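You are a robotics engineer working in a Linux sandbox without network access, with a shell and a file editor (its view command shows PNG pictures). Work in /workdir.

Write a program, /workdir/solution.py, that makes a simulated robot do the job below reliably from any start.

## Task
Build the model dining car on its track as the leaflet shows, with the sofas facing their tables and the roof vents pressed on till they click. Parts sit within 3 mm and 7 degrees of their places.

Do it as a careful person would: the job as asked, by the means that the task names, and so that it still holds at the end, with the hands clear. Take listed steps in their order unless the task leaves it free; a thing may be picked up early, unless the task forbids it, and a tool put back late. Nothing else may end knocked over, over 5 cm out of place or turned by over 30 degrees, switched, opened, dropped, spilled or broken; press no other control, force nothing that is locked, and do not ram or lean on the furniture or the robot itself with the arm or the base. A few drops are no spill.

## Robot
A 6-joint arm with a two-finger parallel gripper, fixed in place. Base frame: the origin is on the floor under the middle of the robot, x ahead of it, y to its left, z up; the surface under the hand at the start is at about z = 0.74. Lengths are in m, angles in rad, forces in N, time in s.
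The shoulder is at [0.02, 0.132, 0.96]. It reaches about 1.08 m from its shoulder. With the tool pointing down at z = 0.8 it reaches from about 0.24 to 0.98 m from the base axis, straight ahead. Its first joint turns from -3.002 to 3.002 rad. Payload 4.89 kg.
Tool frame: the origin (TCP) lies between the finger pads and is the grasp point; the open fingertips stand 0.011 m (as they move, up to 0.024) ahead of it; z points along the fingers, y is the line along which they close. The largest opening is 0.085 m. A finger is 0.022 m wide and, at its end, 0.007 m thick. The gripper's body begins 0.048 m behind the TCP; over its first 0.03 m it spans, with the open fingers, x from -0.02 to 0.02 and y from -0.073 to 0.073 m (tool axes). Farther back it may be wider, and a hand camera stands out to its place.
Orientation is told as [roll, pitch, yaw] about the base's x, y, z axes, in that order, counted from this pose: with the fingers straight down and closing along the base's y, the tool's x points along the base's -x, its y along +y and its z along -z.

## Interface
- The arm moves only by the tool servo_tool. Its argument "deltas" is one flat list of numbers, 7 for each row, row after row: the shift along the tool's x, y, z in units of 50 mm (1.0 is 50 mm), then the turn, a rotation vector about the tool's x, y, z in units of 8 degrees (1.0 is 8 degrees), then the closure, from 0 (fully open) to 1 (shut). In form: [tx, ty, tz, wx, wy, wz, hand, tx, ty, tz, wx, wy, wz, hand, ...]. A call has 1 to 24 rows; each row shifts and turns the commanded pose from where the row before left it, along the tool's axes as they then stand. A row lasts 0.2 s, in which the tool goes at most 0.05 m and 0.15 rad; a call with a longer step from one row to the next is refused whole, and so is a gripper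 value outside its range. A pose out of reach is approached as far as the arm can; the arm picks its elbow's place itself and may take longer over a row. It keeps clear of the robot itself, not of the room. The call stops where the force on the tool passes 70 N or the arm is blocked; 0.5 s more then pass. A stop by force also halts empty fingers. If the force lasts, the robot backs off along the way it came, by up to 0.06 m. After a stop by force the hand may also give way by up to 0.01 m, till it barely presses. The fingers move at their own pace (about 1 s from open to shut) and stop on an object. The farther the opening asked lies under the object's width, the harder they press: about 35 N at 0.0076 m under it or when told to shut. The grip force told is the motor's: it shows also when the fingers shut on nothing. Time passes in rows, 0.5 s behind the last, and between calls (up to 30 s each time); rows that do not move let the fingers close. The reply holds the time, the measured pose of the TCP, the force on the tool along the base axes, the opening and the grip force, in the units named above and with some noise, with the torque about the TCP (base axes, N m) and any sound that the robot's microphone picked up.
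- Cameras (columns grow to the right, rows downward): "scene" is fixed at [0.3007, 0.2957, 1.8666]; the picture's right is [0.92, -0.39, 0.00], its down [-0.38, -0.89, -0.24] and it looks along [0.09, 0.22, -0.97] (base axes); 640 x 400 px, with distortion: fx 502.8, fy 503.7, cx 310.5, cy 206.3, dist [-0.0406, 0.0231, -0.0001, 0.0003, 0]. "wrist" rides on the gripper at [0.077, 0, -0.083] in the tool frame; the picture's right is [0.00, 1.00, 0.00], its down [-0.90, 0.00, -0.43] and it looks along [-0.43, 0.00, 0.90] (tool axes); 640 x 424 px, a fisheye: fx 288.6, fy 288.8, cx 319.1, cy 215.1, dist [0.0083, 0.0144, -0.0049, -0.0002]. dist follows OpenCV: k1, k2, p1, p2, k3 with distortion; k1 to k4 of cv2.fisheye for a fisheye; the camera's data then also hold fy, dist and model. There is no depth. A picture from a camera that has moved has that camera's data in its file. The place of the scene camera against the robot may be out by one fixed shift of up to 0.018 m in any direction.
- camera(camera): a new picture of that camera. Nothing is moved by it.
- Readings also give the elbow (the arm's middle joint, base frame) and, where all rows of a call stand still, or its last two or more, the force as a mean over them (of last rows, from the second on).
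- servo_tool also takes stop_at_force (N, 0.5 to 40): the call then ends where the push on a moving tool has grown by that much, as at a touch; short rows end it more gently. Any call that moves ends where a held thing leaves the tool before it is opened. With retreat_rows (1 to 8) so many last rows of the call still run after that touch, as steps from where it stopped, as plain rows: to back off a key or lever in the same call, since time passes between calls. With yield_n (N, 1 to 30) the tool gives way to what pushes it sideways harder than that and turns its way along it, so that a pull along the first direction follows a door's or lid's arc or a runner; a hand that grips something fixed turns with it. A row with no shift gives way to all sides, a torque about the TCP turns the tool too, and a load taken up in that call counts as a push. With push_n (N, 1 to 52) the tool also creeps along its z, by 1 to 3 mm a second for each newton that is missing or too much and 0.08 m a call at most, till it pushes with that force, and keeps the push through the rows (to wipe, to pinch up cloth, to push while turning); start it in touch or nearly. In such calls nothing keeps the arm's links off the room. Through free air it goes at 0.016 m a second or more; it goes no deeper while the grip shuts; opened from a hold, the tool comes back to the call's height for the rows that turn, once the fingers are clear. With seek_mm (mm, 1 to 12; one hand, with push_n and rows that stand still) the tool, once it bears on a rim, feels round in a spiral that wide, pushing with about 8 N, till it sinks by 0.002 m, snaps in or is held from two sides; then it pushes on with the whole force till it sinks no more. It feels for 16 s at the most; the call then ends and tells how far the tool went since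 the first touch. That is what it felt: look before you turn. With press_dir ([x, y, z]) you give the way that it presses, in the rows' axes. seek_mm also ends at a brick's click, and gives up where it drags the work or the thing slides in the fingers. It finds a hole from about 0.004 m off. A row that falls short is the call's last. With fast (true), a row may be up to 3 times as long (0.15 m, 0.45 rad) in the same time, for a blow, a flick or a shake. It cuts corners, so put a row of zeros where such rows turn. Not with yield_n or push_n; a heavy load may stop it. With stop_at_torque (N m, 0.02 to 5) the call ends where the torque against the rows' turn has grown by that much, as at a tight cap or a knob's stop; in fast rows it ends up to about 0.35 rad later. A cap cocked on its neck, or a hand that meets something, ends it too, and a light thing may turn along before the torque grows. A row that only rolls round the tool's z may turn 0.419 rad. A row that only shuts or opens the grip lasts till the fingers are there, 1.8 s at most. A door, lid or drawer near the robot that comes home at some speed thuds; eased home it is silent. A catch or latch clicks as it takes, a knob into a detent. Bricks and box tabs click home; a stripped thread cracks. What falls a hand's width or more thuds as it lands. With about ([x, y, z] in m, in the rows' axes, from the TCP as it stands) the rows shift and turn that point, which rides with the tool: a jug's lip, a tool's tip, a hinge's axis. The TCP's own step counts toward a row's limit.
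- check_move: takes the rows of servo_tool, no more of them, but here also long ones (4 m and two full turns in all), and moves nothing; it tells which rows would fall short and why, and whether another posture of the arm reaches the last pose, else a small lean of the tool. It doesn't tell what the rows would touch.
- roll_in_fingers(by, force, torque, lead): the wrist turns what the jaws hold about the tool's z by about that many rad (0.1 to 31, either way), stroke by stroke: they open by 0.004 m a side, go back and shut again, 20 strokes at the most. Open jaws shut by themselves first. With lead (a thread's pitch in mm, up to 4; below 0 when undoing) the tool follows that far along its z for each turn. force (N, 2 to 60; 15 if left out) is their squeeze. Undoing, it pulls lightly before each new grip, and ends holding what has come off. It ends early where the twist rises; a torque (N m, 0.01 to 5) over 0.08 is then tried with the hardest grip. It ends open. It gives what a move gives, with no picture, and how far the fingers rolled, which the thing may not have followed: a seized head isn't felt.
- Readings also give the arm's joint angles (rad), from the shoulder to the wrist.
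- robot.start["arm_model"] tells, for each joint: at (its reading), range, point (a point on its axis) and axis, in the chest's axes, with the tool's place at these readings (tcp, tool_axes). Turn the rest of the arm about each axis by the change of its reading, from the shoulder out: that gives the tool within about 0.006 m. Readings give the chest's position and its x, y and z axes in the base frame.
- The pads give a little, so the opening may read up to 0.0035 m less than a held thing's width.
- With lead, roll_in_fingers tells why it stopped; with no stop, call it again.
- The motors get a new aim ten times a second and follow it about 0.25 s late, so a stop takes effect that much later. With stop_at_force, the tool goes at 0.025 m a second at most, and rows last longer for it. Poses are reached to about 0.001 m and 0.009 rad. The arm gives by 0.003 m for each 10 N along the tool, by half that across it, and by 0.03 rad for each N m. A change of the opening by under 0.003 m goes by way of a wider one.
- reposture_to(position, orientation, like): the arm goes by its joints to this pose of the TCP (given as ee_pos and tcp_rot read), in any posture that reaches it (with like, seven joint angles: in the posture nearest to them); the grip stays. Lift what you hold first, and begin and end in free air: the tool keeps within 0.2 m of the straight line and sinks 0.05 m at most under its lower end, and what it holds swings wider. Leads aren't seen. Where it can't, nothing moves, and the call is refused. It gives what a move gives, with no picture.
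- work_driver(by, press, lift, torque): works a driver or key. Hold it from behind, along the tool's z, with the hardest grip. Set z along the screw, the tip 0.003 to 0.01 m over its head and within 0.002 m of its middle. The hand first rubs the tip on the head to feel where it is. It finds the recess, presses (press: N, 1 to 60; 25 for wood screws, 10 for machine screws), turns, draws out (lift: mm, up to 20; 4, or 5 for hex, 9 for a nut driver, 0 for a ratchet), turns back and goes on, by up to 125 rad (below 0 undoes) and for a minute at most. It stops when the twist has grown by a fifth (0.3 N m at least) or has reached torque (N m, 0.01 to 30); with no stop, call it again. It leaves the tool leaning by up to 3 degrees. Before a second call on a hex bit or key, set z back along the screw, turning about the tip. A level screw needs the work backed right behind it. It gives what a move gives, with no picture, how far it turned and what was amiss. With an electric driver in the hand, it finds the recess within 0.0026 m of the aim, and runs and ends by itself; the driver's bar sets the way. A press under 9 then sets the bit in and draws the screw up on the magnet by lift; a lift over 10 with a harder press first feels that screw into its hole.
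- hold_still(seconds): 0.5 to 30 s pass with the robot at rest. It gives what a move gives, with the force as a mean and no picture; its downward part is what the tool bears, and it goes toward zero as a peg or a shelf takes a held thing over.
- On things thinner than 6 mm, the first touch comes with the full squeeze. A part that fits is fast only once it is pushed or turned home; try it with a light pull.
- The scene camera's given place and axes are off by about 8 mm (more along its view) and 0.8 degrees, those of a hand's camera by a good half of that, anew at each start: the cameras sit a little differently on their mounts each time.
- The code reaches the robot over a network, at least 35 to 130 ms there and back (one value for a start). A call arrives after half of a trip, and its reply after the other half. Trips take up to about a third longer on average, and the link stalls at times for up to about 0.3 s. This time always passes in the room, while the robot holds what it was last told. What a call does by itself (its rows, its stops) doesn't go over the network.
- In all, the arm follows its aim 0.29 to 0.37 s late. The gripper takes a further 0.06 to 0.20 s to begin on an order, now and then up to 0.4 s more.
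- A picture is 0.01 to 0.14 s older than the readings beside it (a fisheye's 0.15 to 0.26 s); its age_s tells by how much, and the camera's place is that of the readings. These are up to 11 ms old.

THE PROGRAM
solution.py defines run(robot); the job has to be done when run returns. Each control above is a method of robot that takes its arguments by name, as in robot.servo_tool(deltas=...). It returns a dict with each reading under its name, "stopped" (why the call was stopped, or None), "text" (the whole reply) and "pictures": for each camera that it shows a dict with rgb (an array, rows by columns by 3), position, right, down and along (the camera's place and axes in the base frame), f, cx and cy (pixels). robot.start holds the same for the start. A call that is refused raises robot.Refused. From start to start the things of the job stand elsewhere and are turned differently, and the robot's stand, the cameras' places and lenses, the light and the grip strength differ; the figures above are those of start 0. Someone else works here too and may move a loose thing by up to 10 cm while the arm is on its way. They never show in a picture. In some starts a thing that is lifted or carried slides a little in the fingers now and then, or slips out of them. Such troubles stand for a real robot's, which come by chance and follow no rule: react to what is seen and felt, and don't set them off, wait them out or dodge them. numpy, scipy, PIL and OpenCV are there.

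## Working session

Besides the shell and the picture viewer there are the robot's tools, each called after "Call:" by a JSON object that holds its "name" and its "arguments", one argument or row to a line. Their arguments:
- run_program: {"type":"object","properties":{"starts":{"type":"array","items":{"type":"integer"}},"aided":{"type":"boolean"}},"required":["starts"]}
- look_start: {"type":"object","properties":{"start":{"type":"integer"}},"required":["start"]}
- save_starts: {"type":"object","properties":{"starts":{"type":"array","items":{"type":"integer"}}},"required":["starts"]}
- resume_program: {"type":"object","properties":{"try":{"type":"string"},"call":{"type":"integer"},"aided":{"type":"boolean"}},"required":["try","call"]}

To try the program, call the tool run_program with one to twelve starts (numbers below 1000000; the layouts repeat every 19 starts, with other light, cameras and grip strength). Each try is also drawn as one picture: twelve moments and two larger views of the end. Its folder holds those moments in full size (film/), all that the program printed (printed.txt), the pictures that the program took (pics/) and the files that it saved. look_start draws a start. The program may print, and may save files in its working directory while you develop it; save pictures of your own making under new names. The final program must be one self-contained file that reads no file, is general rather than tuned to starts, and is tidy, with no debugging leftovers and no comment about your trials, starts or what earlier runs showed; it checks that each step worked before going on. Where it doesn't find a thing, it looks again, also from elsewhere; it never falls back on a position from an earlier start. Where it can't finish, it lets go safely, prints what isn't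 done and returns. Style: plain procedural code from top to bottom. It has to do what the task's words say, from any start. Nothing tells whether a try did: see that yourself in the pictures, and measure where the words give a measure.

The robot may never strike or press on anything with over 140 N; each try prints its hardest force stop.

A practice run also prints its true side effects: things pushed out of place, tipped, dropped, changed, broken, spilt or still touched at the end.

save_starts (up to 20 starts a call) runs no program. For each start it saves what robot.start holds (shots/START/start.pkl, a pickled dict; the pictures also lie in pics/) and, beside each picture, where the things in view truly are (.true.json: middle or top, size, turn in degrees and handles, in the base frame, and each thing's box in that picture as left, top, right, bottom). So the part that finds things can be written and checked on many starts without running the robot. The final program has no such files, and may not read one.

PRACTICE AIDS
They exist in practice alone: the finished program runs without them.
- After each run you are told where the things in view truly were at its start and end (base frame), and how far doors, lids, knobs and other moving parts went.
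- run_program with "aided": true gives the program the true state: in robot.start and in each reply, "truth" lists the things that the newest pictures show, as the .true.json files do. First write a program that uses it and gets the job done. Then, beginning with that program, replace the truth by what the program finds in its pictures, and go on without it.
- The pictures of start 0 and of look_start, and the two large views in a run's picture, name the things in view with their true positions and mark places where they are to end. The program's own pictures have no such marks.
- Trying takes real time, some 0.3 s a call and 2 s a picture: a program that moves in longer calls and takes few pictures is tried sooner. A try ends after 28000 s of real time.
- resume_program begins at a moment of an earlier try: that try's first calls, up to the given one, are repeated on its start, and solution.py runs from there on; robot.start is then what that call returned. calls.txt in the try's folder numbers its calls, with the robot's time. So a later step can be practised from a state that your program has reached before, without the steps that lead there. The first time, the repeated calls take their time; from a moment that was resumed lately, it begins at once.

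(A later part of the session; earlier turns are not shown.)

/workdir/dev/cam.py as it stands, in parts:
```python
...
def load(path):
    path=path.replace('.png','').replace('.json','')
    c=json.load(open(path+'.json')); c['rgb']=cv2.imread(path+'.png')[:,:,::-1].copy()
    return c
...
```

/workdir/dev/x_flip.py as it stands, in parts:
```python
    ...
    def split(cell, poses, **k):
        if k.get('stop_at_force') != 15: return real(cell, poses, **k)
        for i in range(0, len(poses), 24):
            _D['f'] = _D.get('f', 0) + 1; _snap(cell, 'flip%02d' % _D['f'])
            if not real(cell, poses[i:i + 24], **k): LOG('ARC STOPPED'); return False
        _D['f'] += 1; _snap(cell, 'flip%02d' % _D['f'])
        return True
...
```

```bash
cd /workdir/dev/src; cat d_tumbled.py; cat ../make.sh ../brief.sh; cat /tmp/trk.py /tmp/v2.py; cat ../x_flip.py
```

```text
# ---------------------------------------------------------------- finding a part that has fallen

def main_colours(kind):
    """What a part's main body may look like: a white one is grey in the shade."""
    return [WHITE, GREY] if WHITE in SHAPES[kind]['main'] else SHAPES[kind]['main']


def stray_view(cell, picture, kind):
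    """The picture with its shadows weakened, and with known things of the kind's main colour HIDDEN."""
    image, labels = picture['image'], picture['labels'].copy()
    colours = [WHITE, GREY, DARK] if WHITE in SHAPES[kind]['main'] else SHAPES[kind]['main']
    for thing in cell['things']:
        if colour_share(cell, picture, thing)[0]:
            alike = None if thing['kind'] == 'leaflet' else colours
            labels[silhouette(cell, picture, thing, alike, margin=3)] = HIDDEN
    grey = image.mean(2, keepdims=True)
    return dict(picture, labels=labels, image=150 * (image - grey) / (grey + 13) + image / 2)


def stray_patches(cell, view, kind, point):
    """The patches of the kind's main colour, as their points on the level plane through the point, nearest first."""
    model = SHAPES[kind]
    span = 1.2 * (camera_pose(cell, view)[2, 3] - point[2]) + model['radius']
    step = span / 350
    labels = plan_view(cell, view, point - span, point + span, point[2], step)
    mask = np.isin(labels, main_colours(kind)).astype(np.uint8)
    speck, join = (np.ones((2 * int(size / step) + 3,) * 2) for size in (model['radius'] / 100, model['radius'] / 2.5))
    mask = cv2.morphologyEx(mask, cv2.MORPH_OPEN, speck)
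    count, patches = cv2.connectedComponents(cv2.morphologyEx(mask, cv2.MORPH_CLOSE, join[:21, :21]))
    patches = [point[:2] - span + np.argwhere(patches == i)[:, ::-1] * step for i in range(1, count)]
    sides = np.sort(np.ptp(model['corners'], axis=0))
    patches = [patch for patch in patches if len(patch) * step ** 2 > 0.25 * sides[0] * sides[2]
               and np.ptp(patch, axis=0).max() < 3.5 * sides[2]]
    return sorted(patches, key=lambda patch: np.linalg.norm(patch.mean(0) - point[:2]))


def grazing_planes(eye, patch, z):
    """Planes through the eye that touch the patch from all sides, as normals and offsets."""
    angles = np.arange(16) * np.pi / 8
    directions = np.c_[np.cos(angles), np.sin(angles)]
    normals = np.c_[directions * (eye[2] - z), ((patch - eye[:2]) @ directions.T).max(0)]
    normals /= np.linalg.norm(normals, axis=1, keepdims=True)
    return np.c_[normals, normals @ eye]


def likely_poses(cell, views, kind, spot):
    """Some quite different poses in which the part covers the stray patch at the spot, and little else."""
    model = SHAPES[kind]
    planes = [grazing_planes(camera_pose(cell, view)[:3, 3], patch, spot[2])
              for view in views for patch in stray_patches(cell, view, kind, spot)[:1]]
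    if len(planes) < 2:
        return []
    normals, offsets = np.vstack(planes)[:, :3], np.vstack(planes)[:, 3]
    body = np.vstack([part['corners'] for part in model['solids'] if part['colour'] in model['main']])
    corners = body[ConvexHull(body).vertices]
    middle, half = (body.max(0) + body.min(0)) / 2, np.ptp(body, axis=0) / 2
    outline = corners[np.unique((corners @ Rotation.random(40, random_state=0).apply((1, 0, 0)).T).argmax(0))]
    outline = np.vstack([outline * (share, 1, 1) for share in ((1, 0.6, 0.2) if half[0] > 50 else (1,))]) - middle
    costs = [sum(cv2.distanceTransform(off.astype(np.uint8), cv2.DIST_L2, 3).clip(0, 25) / 2 for off in (
        ~np.isin(view['labels'], [HIDDEN, *main_colours(kind)]), view['labels'] == GREEN)) for view in views]

    def misfit(turns, shifts):
        points = shifts[:, None] + outline @ turns.inv().as_matrix()
        total = (offsets - (points @ normals.T).max(1)).clip(0).mean(1)
        total += (cell['table'] - points[..., 2].min(1)).clip(0) / 2
        for view, cost in zip(views, costs):
            pixels = project(cell, view, points.reshape(-1, 3)).reshape(len(points), -1, 2).astype(np.float32)
            total += cv2.remap(cost, pixels, None, cv2.INTER_LINEAR).mean(1) / len(views)
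        return total

    turns, poses = Rotation.random(3000, random_state=0), []
    shifts = (offsets - (outline @ turns.inv().as_matrix() @ normals.T).max(1)) @ np.linalg.pinv(normals).T
    errors, random = misfit(turns, shifts), np.random.default_rng(0)
    for _ in range(12):
        turn, shift = turns[errors.argmin()], shifts[errors.argmin()]
        errors[(turns * turn.inv()).magnitude() < 0.7] = np.inf
        spread = np.diag([*np.full(3, model['radius'] / 8), 0.2, 0.2, 0.2]) ** 2
        for _ in range(25):
            nudges = random.multivariate_normal(np.zeros(6), spread, 150)
            best = nudges[misfit(turn * Rotation.from_rotvec(nudges[:, 3:]), shift + nudges[:, :3]).argsort()[:15]]
            turn, shift = turn * Rotation.from_rotvec(best.mean(0)[3:]), shift + best.mean(0)[:3]
            spread = 0.25 * spread + 0.75 * best.T @ best / len(best)
        poses.append(rigid(shift, turn.as_rotvec()) @ at(*-middle))
    return poses


def turned_over(kind, pose):
    """The part about the same middle, turned by quarter turns; a long one by half turns."""
    corners = np.vstack([part['corners'] for part in SHAPES[kind]['solids'] if part['colour'] in SHAPES[kind]['main']])
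    middle = (corners.min(0) + corners.max(0)) / 2
    turns = Rotation.create_group('O' if SHAPES[kind]['radius'] < 35 else 'D2').as_rotvec()
    return [pose @ rigid(middle, turn) @ at(*-middle) for turn in turns]


def laid_flat(cell, kind, pose):
    """The pose nearest to this one in which the part rests on one of its sides on the table."""
    corners, axis = SHAPES[kind]['corners'], abs(pose[2, :3]).argmax()
    turn = Rotation.align_vectors([(0, 0, np.sign(pose[2, axis]))], [pose[:3, axis]])[0]
    middle = apply(pose, corners.mean(0))
    flat = rigid(middle, turn.as_rotvec()) @ at(*-middle) @ pose
    return at(z=cell['table'] - (flat[2, 3] if flat[2, 2] > 0.9 else apply(flat, corners)[:, 2].min())) @ flat


def colour_match(cell, view, thing):
    """The share of the thing in view that shows its main colour just where its shape has that."""
    model = SHAPES[thing['kind']]
    points = model['cloud'][len(model['corners']):]
    points = points[::len(points) // 300 + 1]
    eye = apply(inverse(thing['pose']), camera_pose(cell, view)[:3, 3])
    labels = labels_at(cell, view, thing, apply(thing['pose'], points))
    expected = cast(model['solids'], eye, points - eye)[1]
    agree = np.isin(expected, model['main']) == np.isin(labels, main_colours(thing['kind']))
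    return agree[labels != HIDDEN].sum() / ((labels != HIDDEN).sum() + 1)


def judged(cell, views, kind, pose, spread, bonus=1.0):
    """The part as it fits the views near this pose, with a score that is low if they don't bear it out."""
    thing = dict(kind=kind, pose=pose, placed=False)
    for reaches in ((6, 4), (3, 2, 1.5)):
        thing['pose'], quality = fit_edges(cell, views, thing, spread, reaches)
    overlap, match = (np.mean([measure(cell, view, thing) for view in views])
                      for measure in (colour_overlap, colour_match))
    sunk = cell['table'] - apply(thing['pose'], SHAPES[kind]['corners'])[:, 2].min()
    on_its_head = kind == 'wall' and thing['pose'][2, 2] < -0.9
    floats = sunk < -3.2 and all(gap_between(thing, other) > 3.2 for other in cell['things'])
    weight = bonus - 0.12 * on_its_head - 0.15 * floats if quality > 0.45 and overlap > 0.33 and sunk < 4 else 0.5
    return dict(thing, pose=at(z=max(sunk, 0)) @ thing['pose'], score=weight * (quality + (overlap + match) / 2))


def best_fit(cell, views, kind, last_pose, poses):
    """The part in the pose, near one of these, that the views bear out best.

    It counts as a little likelier that it lies as it last did, or flat on the table.
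    """
    turn = 3 / SHAPES[kind]['radius']
    free, level = (3, 3, 3, 0.1, 0.1, turn), (3, 3, 0, 0, 0, turn)
    options = [judged(cell, views, kind, last_pose, free, 1.05)]
    options += [judged(cell, views, kind, pose, free) for pose in poses]
    for option in sorted(options, key=lambda thing: -thing['score'])[:1 if turn > 0.05 else 3]:
        options += [judged(cell, views, kind, pose, free) for pose in turned_over(kind, option['pose'])]
    for option in sorted(options, key=lambda thing: -thing['score'])[:8]:
        options.append(judged(cell, views, kind, laid_flat(cell, kind, option['pose']), level, 1.1))
    return max(options, key=lambda thing: thing['score'])


def nearest_of(cell, kind, pose, within=20):
    near = [thing for thing in things_of(cell, kind) if apart(thing['pose'], pose) < within]
    return min(near, key=lambda thing: apart(thing['pose'], pose), default=None)


def locate(cell, kind, last_pose):
    """Look from three sides for a part that may lie any way up near this pose, and add it to the things."""
    point = np.append(last_pose[:2, 3], cell['table'] + 20)
    picture = overview(cell, point)
    patches = stray_patches(cell, stray_view(cell, picture, kind), kind, point)[:3] if picture else []
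    finds = [(dict(score=0), [])]
    for spot in [*(np.append(patch.mean(0), point[2]) for patch in patches), point]:
        yaws = neutral_yaw(spot) + 0.4 * np.sin(2 * cell['tries']) + np.array([0, 0.4, -0.4])
        pictures = [look_from(cell, views_of(spot, 125 + 0.7 * SHAPES[kind]['radius'], yaws + turn, (0.15, 0.5, -0.5)))
                    for turn in (-2.1, 0, 2.1)]
        if pictures := list(filter(None, pictures)):
            views = [stray_view(cell, picture, kind) for picture in pictures]
            finds.append((best_fit(cell, views, kind, last_pose, likely_poses(cell, views, kind, spot)), pictures))
            if finds[-1][0]['score'] > 1.3:
                break
    thing, pictures = max(finds, key=lambda find: find[0]['score'])
    if thing['score'] < 1:
        return None
    if kind == 'vent':
        thing['pose'] = thing['pose'] @ at(yaw=heading(thing['pose'][2]))
    cell['things'].append(thing)
    for picture in pictures:
        update_things(cell, picture)
    return nearest_of(cell, kind, thing['pose'])


#!/bin/bash
# make.sh | make.sh final | make.sh resume RUN FILE ; DROPS="lambda r: [..]" for test drops
cd /workdir/dev/src
if [ "$1" = final ]; then cat [a-y]*.py > /workdir/solution.py; else cat [a-z]*.py > /workdir/solution.py; fi
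if [ "$1" = resume ]; then python - "$2" "$3" <<'P'
import sys,pickle,zlib,base64
d=pickle.load(open(f'/workdir/runs/{sys.argv[1]}/{sys.argv[2]}.pkl','rb')); d.pop('shot',0); d.pop('truth',0); d.setdefault('n',100)
open('/workdir/solution.py','a').write('RESUME = %r\n'%base64.b64encode(zlib.compress(pickle.dumps(d))))
print('resume at call',d['calls'])
P
fi
if [ -n "$DROPS" ]; then echo "DROPS = $DROPS" >> /workdir/solution.py; fi
python -m py_compile /workdir/solution.py && wc -l /workdir/solution.py
#!/bin/bash
# brief.sh RUN FROMSTEP [n]: the log without the fine print
sed -n "/step $2 /,\$p" /workdir/runs/$1/log.txt | grep -v "^\[[0-9 s]*\]     \|^    \|\] car p\|\] p[0-9]* .*s$\|force on the tool changed" | sed 's/np.float64//; s/array//g; s/; the commanded.*//' | cut -c1-190 | head -${3:-40}
import pickle,glob,sys,numpy as np
run,name=sys.argv[1],sys.argv[2]; last=None
for f in sorted(glob.glob(f'/workdir/runs/{run}/p*.pkl')):
    d=pickle.load(open(f,'rb'))
    L=[(np.round(np.array(t['centre'])*1000).astype(int).tolist(),t['yaw']) for t in d['truth'] or [] if t['name']==name]
    K=[np.round(t['pose'][:2,3]).astype(int).tolist() for t in d['cell']['things'] if t['kind'] in name]
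    s=str(L)+'  known '+str(K)
    if s!=last and int(sys.argv[3])<=int(f[-7:-4])<=int(sys.argv[4]): print(f[-8:-4],d['calls'],s)
    last=s
exec(open('/workdir/dev/off.py').read())
def raw(run,n):
    c,p,_=loadp(run,n); im=(255*(p['image']/255.)**.65).astype(np.uint8); cv2.putText(im,f'{run[4:]} p{n}',(10,20),0,.6,(255,255,0),2); return im
if __name__=='__main__':
    grid('/tmp/a.png',[raw(sys.argv[1]+'_start'+a.split(':')[0],int(a.split(':')[1])) for a in sys.argv[2:]],3)
_inst0 = install
def _up_grips(pose0):
    tool = tool_pose((95, 0, 11.3), 0, -1.05) @ at(z=-finger_reach(58))
    return [dict(grip_of(pose, tool, 58, -20, np.eye(4)), turning=True) for pose in twins_of('roof', pose0)]
def _snap(cell, name):
    cv2.imwrite(name + '.png', cell['robot'].camera(camera='scene')['pictures']['scene']['rgb'][..., ::-1])
def _flip(cell):
    cell['failed poses'] = []; cell['tries'] = 0
    roof = find_part(cell, 'roof', seat_of(cell, 'roof', STEPS[14][1]))
    grip = best_grip(cell, _up_grips(roof['pose']))
    if not grip:
        pick_up(cell, roof, best_grip(cell, shifting_grips('roof', roof['pose'])))
        real = table_places
        globals()['table_places'] = lambda c: list(islice((p for p in real(c) if best_grip(c, _up_grips(p))), 30))
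        try: set_down(cell)
        finally: globals()['table_places'] = real
        roof = find_part(cell, 'roof', seat_of(cell, 'roof', STEPS[14][1]))
        grip = best_grip(cell, _up_grips(roof['pose']))
    pick_up(cell, roof, grip)
    set_down(cell)
_sd0 = set_down
def set_down(cell):
    if not cell['held']['grip'].get('turning'): return _sd0(cell)
    real = follow
    def split(cell, poses, **k):
        if k.get('stop_at_force') != 15: return real(cell, poses, **k)
        for i in range(0, len(poses), 24):
            _D['f'] = _D.get('f', 0) + 1; _snap(cell, 'flip%02d' % _D['f'])
            if not real(cell, poses[i:i + 24], **k): LOG('ARC STOPPED'); return False
        _D['f'] += 1; _snap(cell, 'flip%02d' % _D['f'])
        return True
    globals()['follow'] = split; _D['all'] = True
    try: _sd0(cell)
    finally: globals()['follow'] = real; _D['all'] = False
    _D['f'] += 1; _snap(cell, 'flip%02d' % _D['f'])
def install(cell, kind, place):
    if kind == 'roof' and _D['rng'].random() < 0.4:
        LOG('===== step 14 FLIP')
        try: _flip(cell)
        except Mishap as e: LOG('FLIP MISHAP', e)
    return _inst0(cell, kind, place)
```

```bash
cd /workdir; for s in 76; do echo "#### $s"; grep -n "test drops" runs/032_start$s/log.txt; dev/brief.sh 032_start$s 4 70; done
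```

```text
#### 76
1:[0 0s] test drops at steps [5, 12, 13]
[138 329s] ===== step 4 table (72, 0, 53, 0) real 570
[141 336s] found table [250.87 532.71 739.8  142.78] tilt 0 TRUE d [ 0.1  1.3 -0.4] yaw 142.0 tilt 0
[141 336s] grip of 24 0.7s ('fit', [-217.0, -0.0], 36, 43, ([ 0.  ,  0.  , 36.92]), 'cost 6.4', 'stretch 454')
[149 353s] pick p036 gap 35.9 F [0.11 0.13 0.1 ] [-0.05  0.   -0.82 -0.    5.    0.  ] TRUE d [0.3 1.4 0.6] yaw 143.0 tilt 0
[151 358s] in hand p037 [-0.01  0.1   0.   -0.04 -0.21 -0.22] gap 35.9  TRUE d [-1.4  -0.92  0.25] tilt 0
[152 361s] hover [-0.22  0.38  9.5   1.96 -2.79 -0.79] TRUE d [-0.2  0.7  0.1] yaw 135.0 tilt 0
[154 366s] lower -> 0.40
[157 370s] CHECK p038 table True vs seat [-0.26 -0.56  1.31] TRUE d [ 0.4  1.2 -0.4] yaw 135.0 tilt 0
[157 370s] ===== step 5 table (-72, 0, 53, 0) real 625
[160 376s] found table [378.54 845.23 739.8   21.6 ] tilt 0 TRUE d [-0.5  1.8 -0.4] yaw -158.0 tilt 0
[160 376s] grip of 24 0.4s ('fit', [22.0, -0.0], 36, 47, ([ 0.  ,  0.  , 29.92]), 'cost 1.1', 'stretch 795')
[167 390s] pick p040 gap 35.9 F [ 0.03 -0.28  0.07] [ 0.81  0.    0.08  0.   -2.    0.  ] TRUE d [-0.3  1.4  0.6] yaw -158.0 tilt 0
[168 393s] TEST DROP table [398.15 693.07 809.4   -9.8 ] track [-209.26  107.56   69.6 ]
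[170 396s] MISHAP table it slipped out of the fingers (next t08) tool [398.72 693.25 839.5  170.2 ] line ['insert', 'travel', 'partial', 'set_opening', 'g', 'g', 'follow', 'note_reading', 'n
[180 419s] LOCATE p041-044 84s [398.05 693.37 809.5   -9.8 ] -> (([396.65, 693.63, 759.99, 178.54]), 'tilt 1', (1.8210833159432886), 'TRUE d [ 0.3  1.5 -0.6] yaw 178.0 tilt 0')
[180 419s] found table [396.65 693.63 759.99 178.54] tilt 1 TRUE d [ 0.3  1.5 -0.6] yaw 178.0 tilt 0
[180 419s] grip of 24 0.6s None
[180 419s] grip of 2780 87.5s ('SHIFT', [-259.0, 15.0], 24, (41.6), ([ 0.  , 26.26, 28.05]), 'cost 14.1', 'stretch 590')
[188 464s] pick p045 gap 10.3 F [-1.03 -1.01  0.87] [0.63 0.   0.34 0.   1.42 0.  ] TRUE d [ 5.9 10.7 -0.6] yaw 131.0 tilt 0
[189 469s] MISHAP table it slipped out of the fingers (next t09) tool [ 223.42  658.45  825.4  -105.63] line ['set_down', 'g', 'set_down', 'travel', 'g', 'g', 'follow', 'note_reading', 'note
[192 475s] SOUND thud
[201 495s] LOCATE p046-049 126s [230.5  683.24 796.91 164.31] -> (([411.83, 702.47, 759.89, -78.67]), 'tilt 2', (1.6071229552792188), 'TRUE d [ 0.3  0.8 -0.5] yaw 101.0 tilt 0')
[201 495s] found table [411.83 702.47 759.89 -78.67] tilt 2 TRUE d [ 0.3  0.8 -0.5] yaw 101.0 tilt 0
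[201 495s] grip of 24 0.9s None
[201 495s] grip of 2520 13.9s ('SHIFT', [-259.0, -15.0], 36, np.int64(43), ([-15.83,   0.  ,  30.44]), 'cost 9.1', 'stretch 741')
[208 542s] pick p050 gap 38.0 F [0.28 0.08 3.08] [-0.49 -0.    1.41 -0.    0.3  -0.  ] TRUE d [-1.2 -0.   0.5] yaw 97.0 tilt 1
[211 548s] p051 [226. 695. 827. -75.] 2.9s +sofa(297,625,77|1.44) -sofa(309,633,56|1.86)
[213 555s] MISHAP table the arm did not get to where it had to go (next t10) tool [212.42 710.95 819.9  -74.98] line ['set_down', 'g', 'set_down', 'travel']
[222 576s] set down [186.49 695.07 753.14 -75.12] tilt 0 track [-360.47  -40.56   13.34]
[239 633s] LOCATE p053-059 136s [187.22 695.14 739.82 -74.95] -> (([183.18, 694.87, 744.01, -76.16]), 'tilt 0', (1.2483215712873477), 'TRUE d [-0.2  1.   0.3] yaw 103.0 tilt 0')
[239 633s] found table [183.18 694.87 744.01 -76.16] tilt 0 TRUE d [-0.2  1.   0.3] yaw 103.0 tilt 0
[239 633s] grip of 24 0.1s ('fit', [-256.0, -0.0], 36, 47, ([ 0.  ,  0.  , 29.92]), 'cost 1.7', 'stretch 598')
[246 669s] MISHAP table it could not be taken (next t11) tool [184.12 694.55 803.5  -76.58] line ['g', 'g', 'pick_up']
[262 725s] LOCATE p061-067 113s [183.27 694.9  744.01 103.48] -> (([183.91, 695.16, 744.31, 102.89]), 'tilt 1', (1.3226686422479867), 'TRUE d [ 0.1  1.7 -1. ] yaw 103.0 tilt 0')
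[262 725s] found table [183.91 695.16 744.31 102.89] tilt 1 TRUE d [ 0.1  1.7 -1. ] yaw 103.0 tilt 0
[262 725s] grip of 24 0.2s ('fit', [-77.0, 1.0], 36, 47, ([ 0.  ,  0.  , 29.92]), 'cost 3.1', 'stretch 601')
[270 766s] MISHAP table it could not be taken (next t12) tool [183.82 695.45 802.9  102.88] line ['g', 'g', 'pick_up']
[288 828s] LOCATE p069-075 106s [183.73 695.39 744.31 -77.04] -> (([183.76, 696.34, 744.26, -76.21]), 'tilt 2', (1.3112618678088124), 'TRUE d [ 0.4  1.  -0.9] yaw 103.0 tilt 0')
[288 828s] found table [183.76 696.34 744.26 -76.21] tilt 2 TRUE d [ 0.4  1.  -0.9] yaw 103.0 tilt 0
[288 828s] grip of 24 0.0s ('fit', [-256.0, 2.0], 36, 47, ([ 0.  ,  0.  , 36.92]), 'cost 3.7', 'stretch 588')
[298 866s] pick p076 gap 35.8 F [ 0.44 -0.51  3.48] [ 0.13  0.    1.4   0.   -3.62  0.  ] TRUE d [ 1.3  2.2 -0.9] yaw 103.0 tilt 0
[301 876s] in hand p077 [-0.48 -0.09 -0.01  0.03 -0.75 -0.04] gap 35.8  TRUE d [-0.17  1.71 -0.09] tilt 2
[302 878s] hover [-0.22 -0.46  9.48 -0.02  2.63 -3.25] TRUE d [ 0.5  0.8 -0.9] yaw -46.0 tilt 2
[304 884s] lower -> -2.22
[307 888s] CHECK p078 table False vs seat [ 0.31 -0.57  0.96] TRUE d [  0.3  -1.8 -10.4] yaw -45.0 tilt 14
[307 888s] MISHAP table it does not seem to sit right (next t13) tool [419.42 520.65 885.3  134.51] line []
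[317 912s] LOCATE p079-082 59s [419.72 518.76 792.8  -45.25] -> (([418.37, 517.81, 782.82, 134.63]), 'tilt 15', (1.4906036557796725), 'TRUE d [-0.4  1.1 -0.1] yaw -45.0 tilt 14')
[317 912s] found table [418.37 517.81 782.82 134.63] tilt 15 TRUE d [-0.4  1.1 -0.1] yaw -45.0 tilt 14
[317 912s] grip of 24 0.5s ('fit', [-45.0, -15.0], 36, 47, ([ 0.  ,  0.  , 36.92]), 'cost 8.2', 'stretch 516')
[325 958s] pick p083 gap 36.0 F [-0.05 -0.09  0.09] [-0.16  0.   -0.63  0.   -4.62  0.  ] TRUE d [-0.2  0.9 -0.1] yaw -46.0 tilt 11
[325 958s] way out [-69.28 -40.     0.  ]
[327 962s] MISHAP table it is still under the car (next t14) tool [434.22 501.35 871.7  134.11] line ['g', 'draw_out']
[336 985s] LOCATE p084-087 59s [418.27 518.08 782.82 -45.64] -> (([523.43, 313.98, 758.39, 136.13]), 'tilt 19', (1.4785226000910265), 'TRUE d [-0.1  1.5 -0.5] yaw 136.0 tilt 18')
[336 985s] found table [523.43 313.98 758.39 136.13] tilt 19 TRUE d [-0.1  1.5 -0.5] yaw 136.0 tilt 18
[336 985s] grip of 24 0.1s ('fit', [-44.0, -0.0], 36, 47, ([ 0.  ,  0.  , 29.92]), 'cost 1.3', 'stretch 361')
[346 1029s] pick p088 gap 36.1 F [-0.11  0.08  0.3 ] [0.01 0.   0.35 0.   1.35 0.  ] TRUE d [-0.2  1.4 -0.5] yaw 137.0 tilt 18
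[348 1033s] in hand p089 [-0.06 -0.17  0.01  0.02 -0.    0.05] gap 36.1  TRUE d [ 0.83  0.9  -0.12] tilt 0
[351 1038s] hover [-0.1   0.75 10.03 -0.02  3.34 -0.35] TRUE d [-0.4  1.1 -0.5] yaw 135.0 tilt 1
[353 1041s] lower -> 8.23
[355 1043s] in hand p090 [ 0.03 -0.13  0.01 -0.01  0.15  0.08] gap 36.1  TRUE d [1.26 1.14 0.88] tilt 1
[356 1045s] hover [ 0.36 -0.3   8.72 -2.01 -3.51 -0.44] TRUE d [ 0.1  1.  -0.2] yaw 135.0 tilt 1
[358 1052s] lower -> -4.68
[360 1054s] in hand p091 [-0.02 -0.06  0.   -0.04  0.07  0.07] gap 36.1  TRUE d [ 0.04  0.65 -0.04] tilt 1
[361 1057s] hover [ 0.16 -0.57  9.32  0.03  5.56 -0.51] TRUE d [ 0.8  0.7 -0.8] yaw 135.0 tilt 1
[363 1064s] lower -> -4.38
[365 1066s] in hand p092 [ 0.02 -0.03  0.   -0.04  0.12  0.06] gap 36.1  TRUE d [1.22 0.71 0.02] tilt 1
[367 1070s] hover [-0.05  0.22  9.42 -2.93 -3.31 -0.58] TRUE d [ 0.5  0.8 -0.9] yaw 135.0 tilt 1
[369 1077s] lower -> -5.68
[371 1079s] in hand p093 [-0.02 -0.01  0.   -0.02  0.06 -0.02] gap 36.1  TRUE d [0.32 0.93 0.06] tilt 1
[372 1082s] hover [ 0.58  0.09  8.81 -2.91 -3.25 -0.56] TRUE d [ 0.1  1.4 -0.3] yaw 135.0 tilt 1
```

```bash
cd /workdir; for s in 83; do echo "#### $s"; grep -n "test drops" runs/032_start$s/log.txt; dev/brief.sh 032_start$s 14 70; done
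```

```text
#### 83
1:[0 0s] test drops at steps [3, 10, 15]
[462 1116s] ===== step 14 FLIP
[465 1123s] found roof [597.25 529.22 740.69 129.15] tilt 0 TRUE d [-1.3  0.8 -0.1] yaw 129.0 tilt 0
[465 1123s] grip of 2 0.2s ('SHIFT', [-51.0, -60.0], 58, 69, ([111.69,   0.  ,  20.88]), 'cost -19.3', 'stretch 703')
[473 1142s] pick p102 gap 57.9 F [0.1  0.17 0.01] [-0.2   0.   -0.48  0.    4.    0.  ] TRUE d [-0.8  1.2 -0.1] yaw 129.0 tilt 0
[477 1162s]   at [609.08 528.97 982.2  -44.27] [-225.   75.] F [-0.22 -0.13 -0.64] gap 57.9 True
[478 1164s]   at [609.88 528.27 977.4  -44.32] [-225.   75.] F [-0.07 -0.47 -1.16] gap 57.9 True
[481 1175s]   at [554.78 583.87 982.3  163.38] [-16.  74.] F [-0.6 -0.8 -0.9] gap 57.9 False
[481 1175s] FLIP MISHAP the arm did not get to where it had to go
[481 1175s] ===== step 14 roof (0, 0, 103, 0) real 1725
[483 1186s]   at [594.78 542.87 984.1  -44.21] [-225.   75.] F [-0.44 -0.04 -0.25] gap 57.9 True
[484 1187s]   at [595.18 542.87 977.5  -44.21] [-225.   74.] F [ 0.15 -0.05 -1.21] gap 57.9 True
[487 1197s]   at [552.08 586.07 983.1  164.47] [-16.  75.] F [ 1.2 -0.3 -1.9] gap 57.9 False
[487 1197s] MISHAP roof the arm did not get to where it had to go (next t21) tool [552.08 586.07 983.1  164.47] line ['set_down', 'g', 'set_down', 'travel']
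[489 1207s]   at [594.58 543.57 982.5  -44.09] [-225.   74.] F [-0.51 -0.28 -0.8 ] gap 57.9 True
[490 1209s]   at [595.18 542.67 977.2  -44.09] [-225.   74.] F [-0.2   0.08 -1.24] gap 57.9 True
[493 1220s]   at [574.68 562.37 983.6  160.58] [-18.  75.] F [-0.8 -0.7 -0.7] gap 57.9 False
[493 1220s] MISHAP roof the arm did not get to where it had to go (next t22) tool [574.68 562.37 983.6  160.58] line ['set_down', 'g', 'set_down', 'travel']
[495 1230s]   at [609.28 528.87 982.2  -45.01] [-225.   74.] F [-0.32 -0.38 -0.35] gap 57.9 True
[496 1231s]   at [609.58 528.97 977.1  -45.01] [-225.   74.] F [-0.19  0.18 -1.49] gap 57.9 True
[499 1242s]   at [601.18 536.77 983.7  158.51] [-21.  74.] F [-1.2  0.4 -0.9] gap 57.9 False
[499 1242s] MISHAP roof the arm did not get to where it had to go (next t23) tool [601.18 536.77 983.7  158.51] line ['set_down', 'g', 'set_down', 'travel']
[501 1252s]   at [623.98 514.67 983.2  -44.5 ] [-225.   74.] F [-0.27 -0.18 -0.32] gap 57.9 True
[502 1254s]   at [624.08 514.97 977.7  -44.61] [-225.   74.] F [-0.04  0.03 -0.84] gap 57.9 True
[505 1265s]   at [628.18 509.87 983.1  156.51] [-24.  75.] F [-0.9  0.  -1.4] gap 57.9 False
[505 1265s] MISHAP roof the arm did not get to where it had to go (next t24) tool [628.18 509.87 983.1  156.51] line ['set_down', 'g', 'set_down', 'travel']
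[506 1271s]   at [ 656.48  358.67  983.3  -135.71] [45. 74.] F [-0.36  0.05 -1.11] gap 57.9 True
[507 1273s]   at [ 656.98  358.97  977.3  -135.71] [45. 74.] F [-0.05 -0.43 -1.21] gap 57.9 True
[509 1276s]   at [ 656.98  358.97  982.8  -134.11] [45. 75.] F [-0.15 -0.07 -1.17] gap 57.9 True
[510 1279s]   at [ 656.88  359.07  942.   -134.11] [45. 75.] F [ 0.05  0.14 -1.18] gap 57.9 True
[512 1284s] STOPPED stopped in row 12: the held thing left the tool
[512 1284s] MISHAP roof it slipped out of the fingers (next t25) tool [ 614.38  315.47  883.3  -135.08] line ['set_down', 'g', 'set_down', 'split', 'g', 'g', 'follow', 'note_reading', 'note_
[513 1285s] STOPPED stopped in row 5: the held thing left the tool
[514 1288s] MISHAP roof the arm did not get to where it had to go (next t26) tool [ 594.38  337.37  884.   -128.09] line ['measure_ends', 'look_from', 'travel']
[529 1324s] LOCATE p111-114 53s [ 654.28  356.32  785.67 -134.05] -> (([ 696.85,  405.59,  755.46, -143.65]), 'tilt 180', (1.9166925142171132), 'TRUE d [ 0.2  1.4 -1.1] yaw 36.0 tilt 180')
[529 1324s] found roof [ 696.85  405.59  755.46 -143.65] tilt 180 TRUE d [ 0.2  1.4 -1.1] yaw 36.0 tilt 180
[529 1324s] grip of 224 0.2s ('SHIFT', [36.0, 0.0], 58, np.int64(69), ([-0.49,  0.  , -6.47]), 'cost 25.8', 'stretch 645')
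[536 1354s] pick p115 gap 58.1 F [-0.02 -0.01  0.27] [-0.05  0.    0.67  0.    1.    0.  ] TRUE d [ 0.3  0.1 -0.1] yaw 36.0 tilt 180
[536 1354s] grip of 2 0.0s None
[536 1354s] grip of 2 0.0s None
[536 1354s] grip of 2 0.1s ('SHIFT', [-225.0, -60.0], 58, 69, ([111.69,  -0.  ,  -7.33]), 'cost -18.6', 'stretch 678')
[540 1364s] grip of 2 0.0s ('SHIFT', [-45.0, -60.0], 58, 69, ([111.69,  -0.  ,  -7.33]), 'cost -19.4', 'stretch 786')
[546 1379s] set down [660.87 476.17 755.26 134.79] tilt 180 track [179.95 139.42  14.57]
[561 1417s] LOCATE p119-122 60s [661.32 476.54 755.46 135.04] -> (([661.07, 475.99, 755.46, 135.24]), 'tilt 180', (1.9193749373705045), 'TRUE d [-0.1  1.  -0.1] yaw -45.0 tilt 180')
[561 1417s] found roof [661.07 475.99 755.46 135.24] tilt 180 TRUE d [-0.1  1.  -0.1] yaw -45.0 tilt 180
[561 1417s] grip of 224 0.3s ('SHIFT', [-45.0, -60.0], 58, 69, ([111.69,  -0.  ,  -7.33]), 'cost -19.2', 'stretch 787')
[569 1458s] pick p123 gap 58.2 F [ 0.06 -0.1   0.14] [ 0.72  0.   -0.33 -0.   -4.   -0.  ] TRUE d [-1.5  1.6 -0.1] yaw -45.0 tilt 180
[571 1467s]   at [ 663.58  473.87 1014.7   135.6 ] [-45.  64.] F [ 1.1 -0.4 -0.4] gap 58.2 False
[571 1467s] MISHAP roof the arm did not get to where it had to go (next t28) tool [ 663.58  473.87 1014.7   135.6 ] line ['set_down', 'g', 'set_down', 'travel']
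[572 1469s]   at [ 663.68  473.77 1014.4   135.6 ] [-45.  64.] F [-0.1 -0.6 -1. ] gap 58.2 False
[572 1469s] MISHAP roof the arm did not get to where it had to go (next t29) tool [ 663.68  473.77 1014.4   135.6 ] line ['set_down', 'g', 'set_down', 'travel']
[573 1471s]   at [ 663.68  473.77 1014.4   135.6 ] [-45.  64.] F [ 0.6 -0.6 -0.9] gap 58.2 False
[573 1471s] MISHAP roof the arm did not get to where it had to go (next t30) tool [ 663.68  473.77 1014.4   135.6 ] line ['set_down', 'g', 'set_down', 'travel']
[574 1474s]   at [ 663.68  473.77 1014.4   135.6 ] [-45.  64.] F [-0.2  0.1 -1.1] gap 58.2 False
[574 1474s] MISHAP roof the arm did not get to where it had to go (next t31) tool [ 663.68  473.77 1014.4   135.6 ] line ['set_down', 'g', 'set_down', 'travel']
[575 1476s]   at [ 663.58  473.77 1014.4   135.6 ] [-45.  64.] F [ 0.4  0.9 -1.3] gap 58.2 False
[575 1476s] MISHAP roof the arm did not get to where it had to go (next t32) tool [ 663.58  473.77 1014.4   135.6 ] line ['set_down', 'g', 'set_down', 'travel']
[576 1479s]   at [ 663.68  473.77 1014.4   135.6 ] [-45.  64.] F [-0.1  0.2 -0.9] gap 58.2 False
[576 1479s] MISHAP roof the arm did not get to where it had to go (next t33) tool [ 663.68  473.77 1014.4   135.6 ] line ['set_down', 'g', 'set_down', 'travel']
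[577 1481s]   at [ 663.68  473.77 1014.4   135.6 ] [-45.  64.] F [ 0.3 -0.4 -0.8] gap 58.2 False
[577 1481s] MISHAP roof the arm did not get to where it had to go (next t34) tool [ 663.68  473.77 1014.4   135.6 ] line ['set_down', 'g', 'set_down', 'travel']
[578 1484s]   at [ 663.58  473.77 1014.4   135.6 ] [-45.  64.] F [-0.7  0.6 -0.5] gap 58.2 False
[579 1486s]   at [ 663.68  473.77 1014.4   135.6 ] [-45.  64.] F [ 1.2  1.  -2.3] gap 58.2 False
[579 1486s] fix [ 7.5  -3.12 -6.53  4.45 -5.45 -2.72] [ 0.08 -0.63  0.  ] [ 76.89  -0.01 -83.31] table 740.69 real 2149
```

```bash
cd /workdir; cat > /tmp/mv.py <<'E'
import pickle,glob,sys,numpy as np
run=sys.argv[1]; names=sys.argv[2].split(','); last={}
for f in sorted(glob.glob(f'/workdir/runs/{run}/p*.pkl')):
    d=pickle.load(open(f,'rb'))
    for name in names:
        L=[(np.round(np.array(t['centre'])*1000).astype(int).tolist(),t['yaw'],t['tilt']) for t in d['truth'] or [] if t['name']==name]
        if L and str(L)!=last.get(name):
            print(f[-8:-4],d['calls'],name,L); last[name]=str(L)
E
python /tmp/mv.py 032_start76 'carriage floor,leaflet' | head -40; grep -n "" runs/032_start76/log.txt | sed -n '/pick p076/,/CHECK p078/p' | cut -c1-200
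```

```text
p002 3 carriage floor [([405, 365, 781], 146.0, 0)]
p023 90 carriage floor [([405, 366, 781], 146.0, 0)]
p028 106 carriage floor [([470, 471, 846], 135.0, 0)]
p029 113 carriage floor [([470, 470, 824], 135.0, 0)]
p034 138 carriage floor [([471, 469, 824], 135.0, 0)]
p077 301 carriage floor [([501, 410, 823], 145.0, 2)]
p078 307 carriage floor [([466, 359, 788], 136.0, 18)]
p084 330 carriage floor [([466, 359, 788], 135.0, 18)]
p089 348 carriage floor [([466, 359, 788], 136.0, 18)]
p097 393 carriage floor [([466, 358, 788], 136.0, 18)]
p103 421 carriage floor [([467, 357, 788], 135.0, 17)]
162:[298 866s] pick p076 gap 35.8 F [ 0.44 -0.51  3.48] [ 0.13  0.    1.4   0.   -3.62  0.  ] TRUE d [ 1.3  2.2 -0.9] yaw 103.0 tilt 0
163:[301 876s] in hand p077 [-0.48 -0.09 -0.01  0.03 -0.75 -0.04] gap 35.8  TRUE d [-0.17  1.71 -0.09] tilt 2
164:[301 876s] car p077
165:[302 878s] hover [-0.22 -0.46  9.48 -0.02  2.63 -3.25] TRUE d [ 0.5  0.8 -0.9] yaw -46.0 tilt 2
166:[303 880s]      [-0.22 -0.53  9.38 -2.02  2.63 -3.24] F [-0.04  0.13  0.09] M [-0.03 -0.01 -0.02] 
167:[304 884s]      [-0.22  0.17 -2.22 -2.02  2.63 -3.24] F [-0.14 -0.71  0.2 ] M [-0.01 -0.    0.04] stop
168:[304 884s] lower -> -2.22
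169:[307 888s] car p078
170:[307 888s] CHECK p078 table False vs seat [ 0.31 -0.57  0.96] TRUE d [  0.3  -1.8 -10.4] yaw -45.0 tilt 14
```

```bash
cd /workdir; python /tmp/v2.py 032 76:41 76:45 76:50 76:51 76:53 76:76 76:77 76:78 76:79
```

```text
(no output)
```

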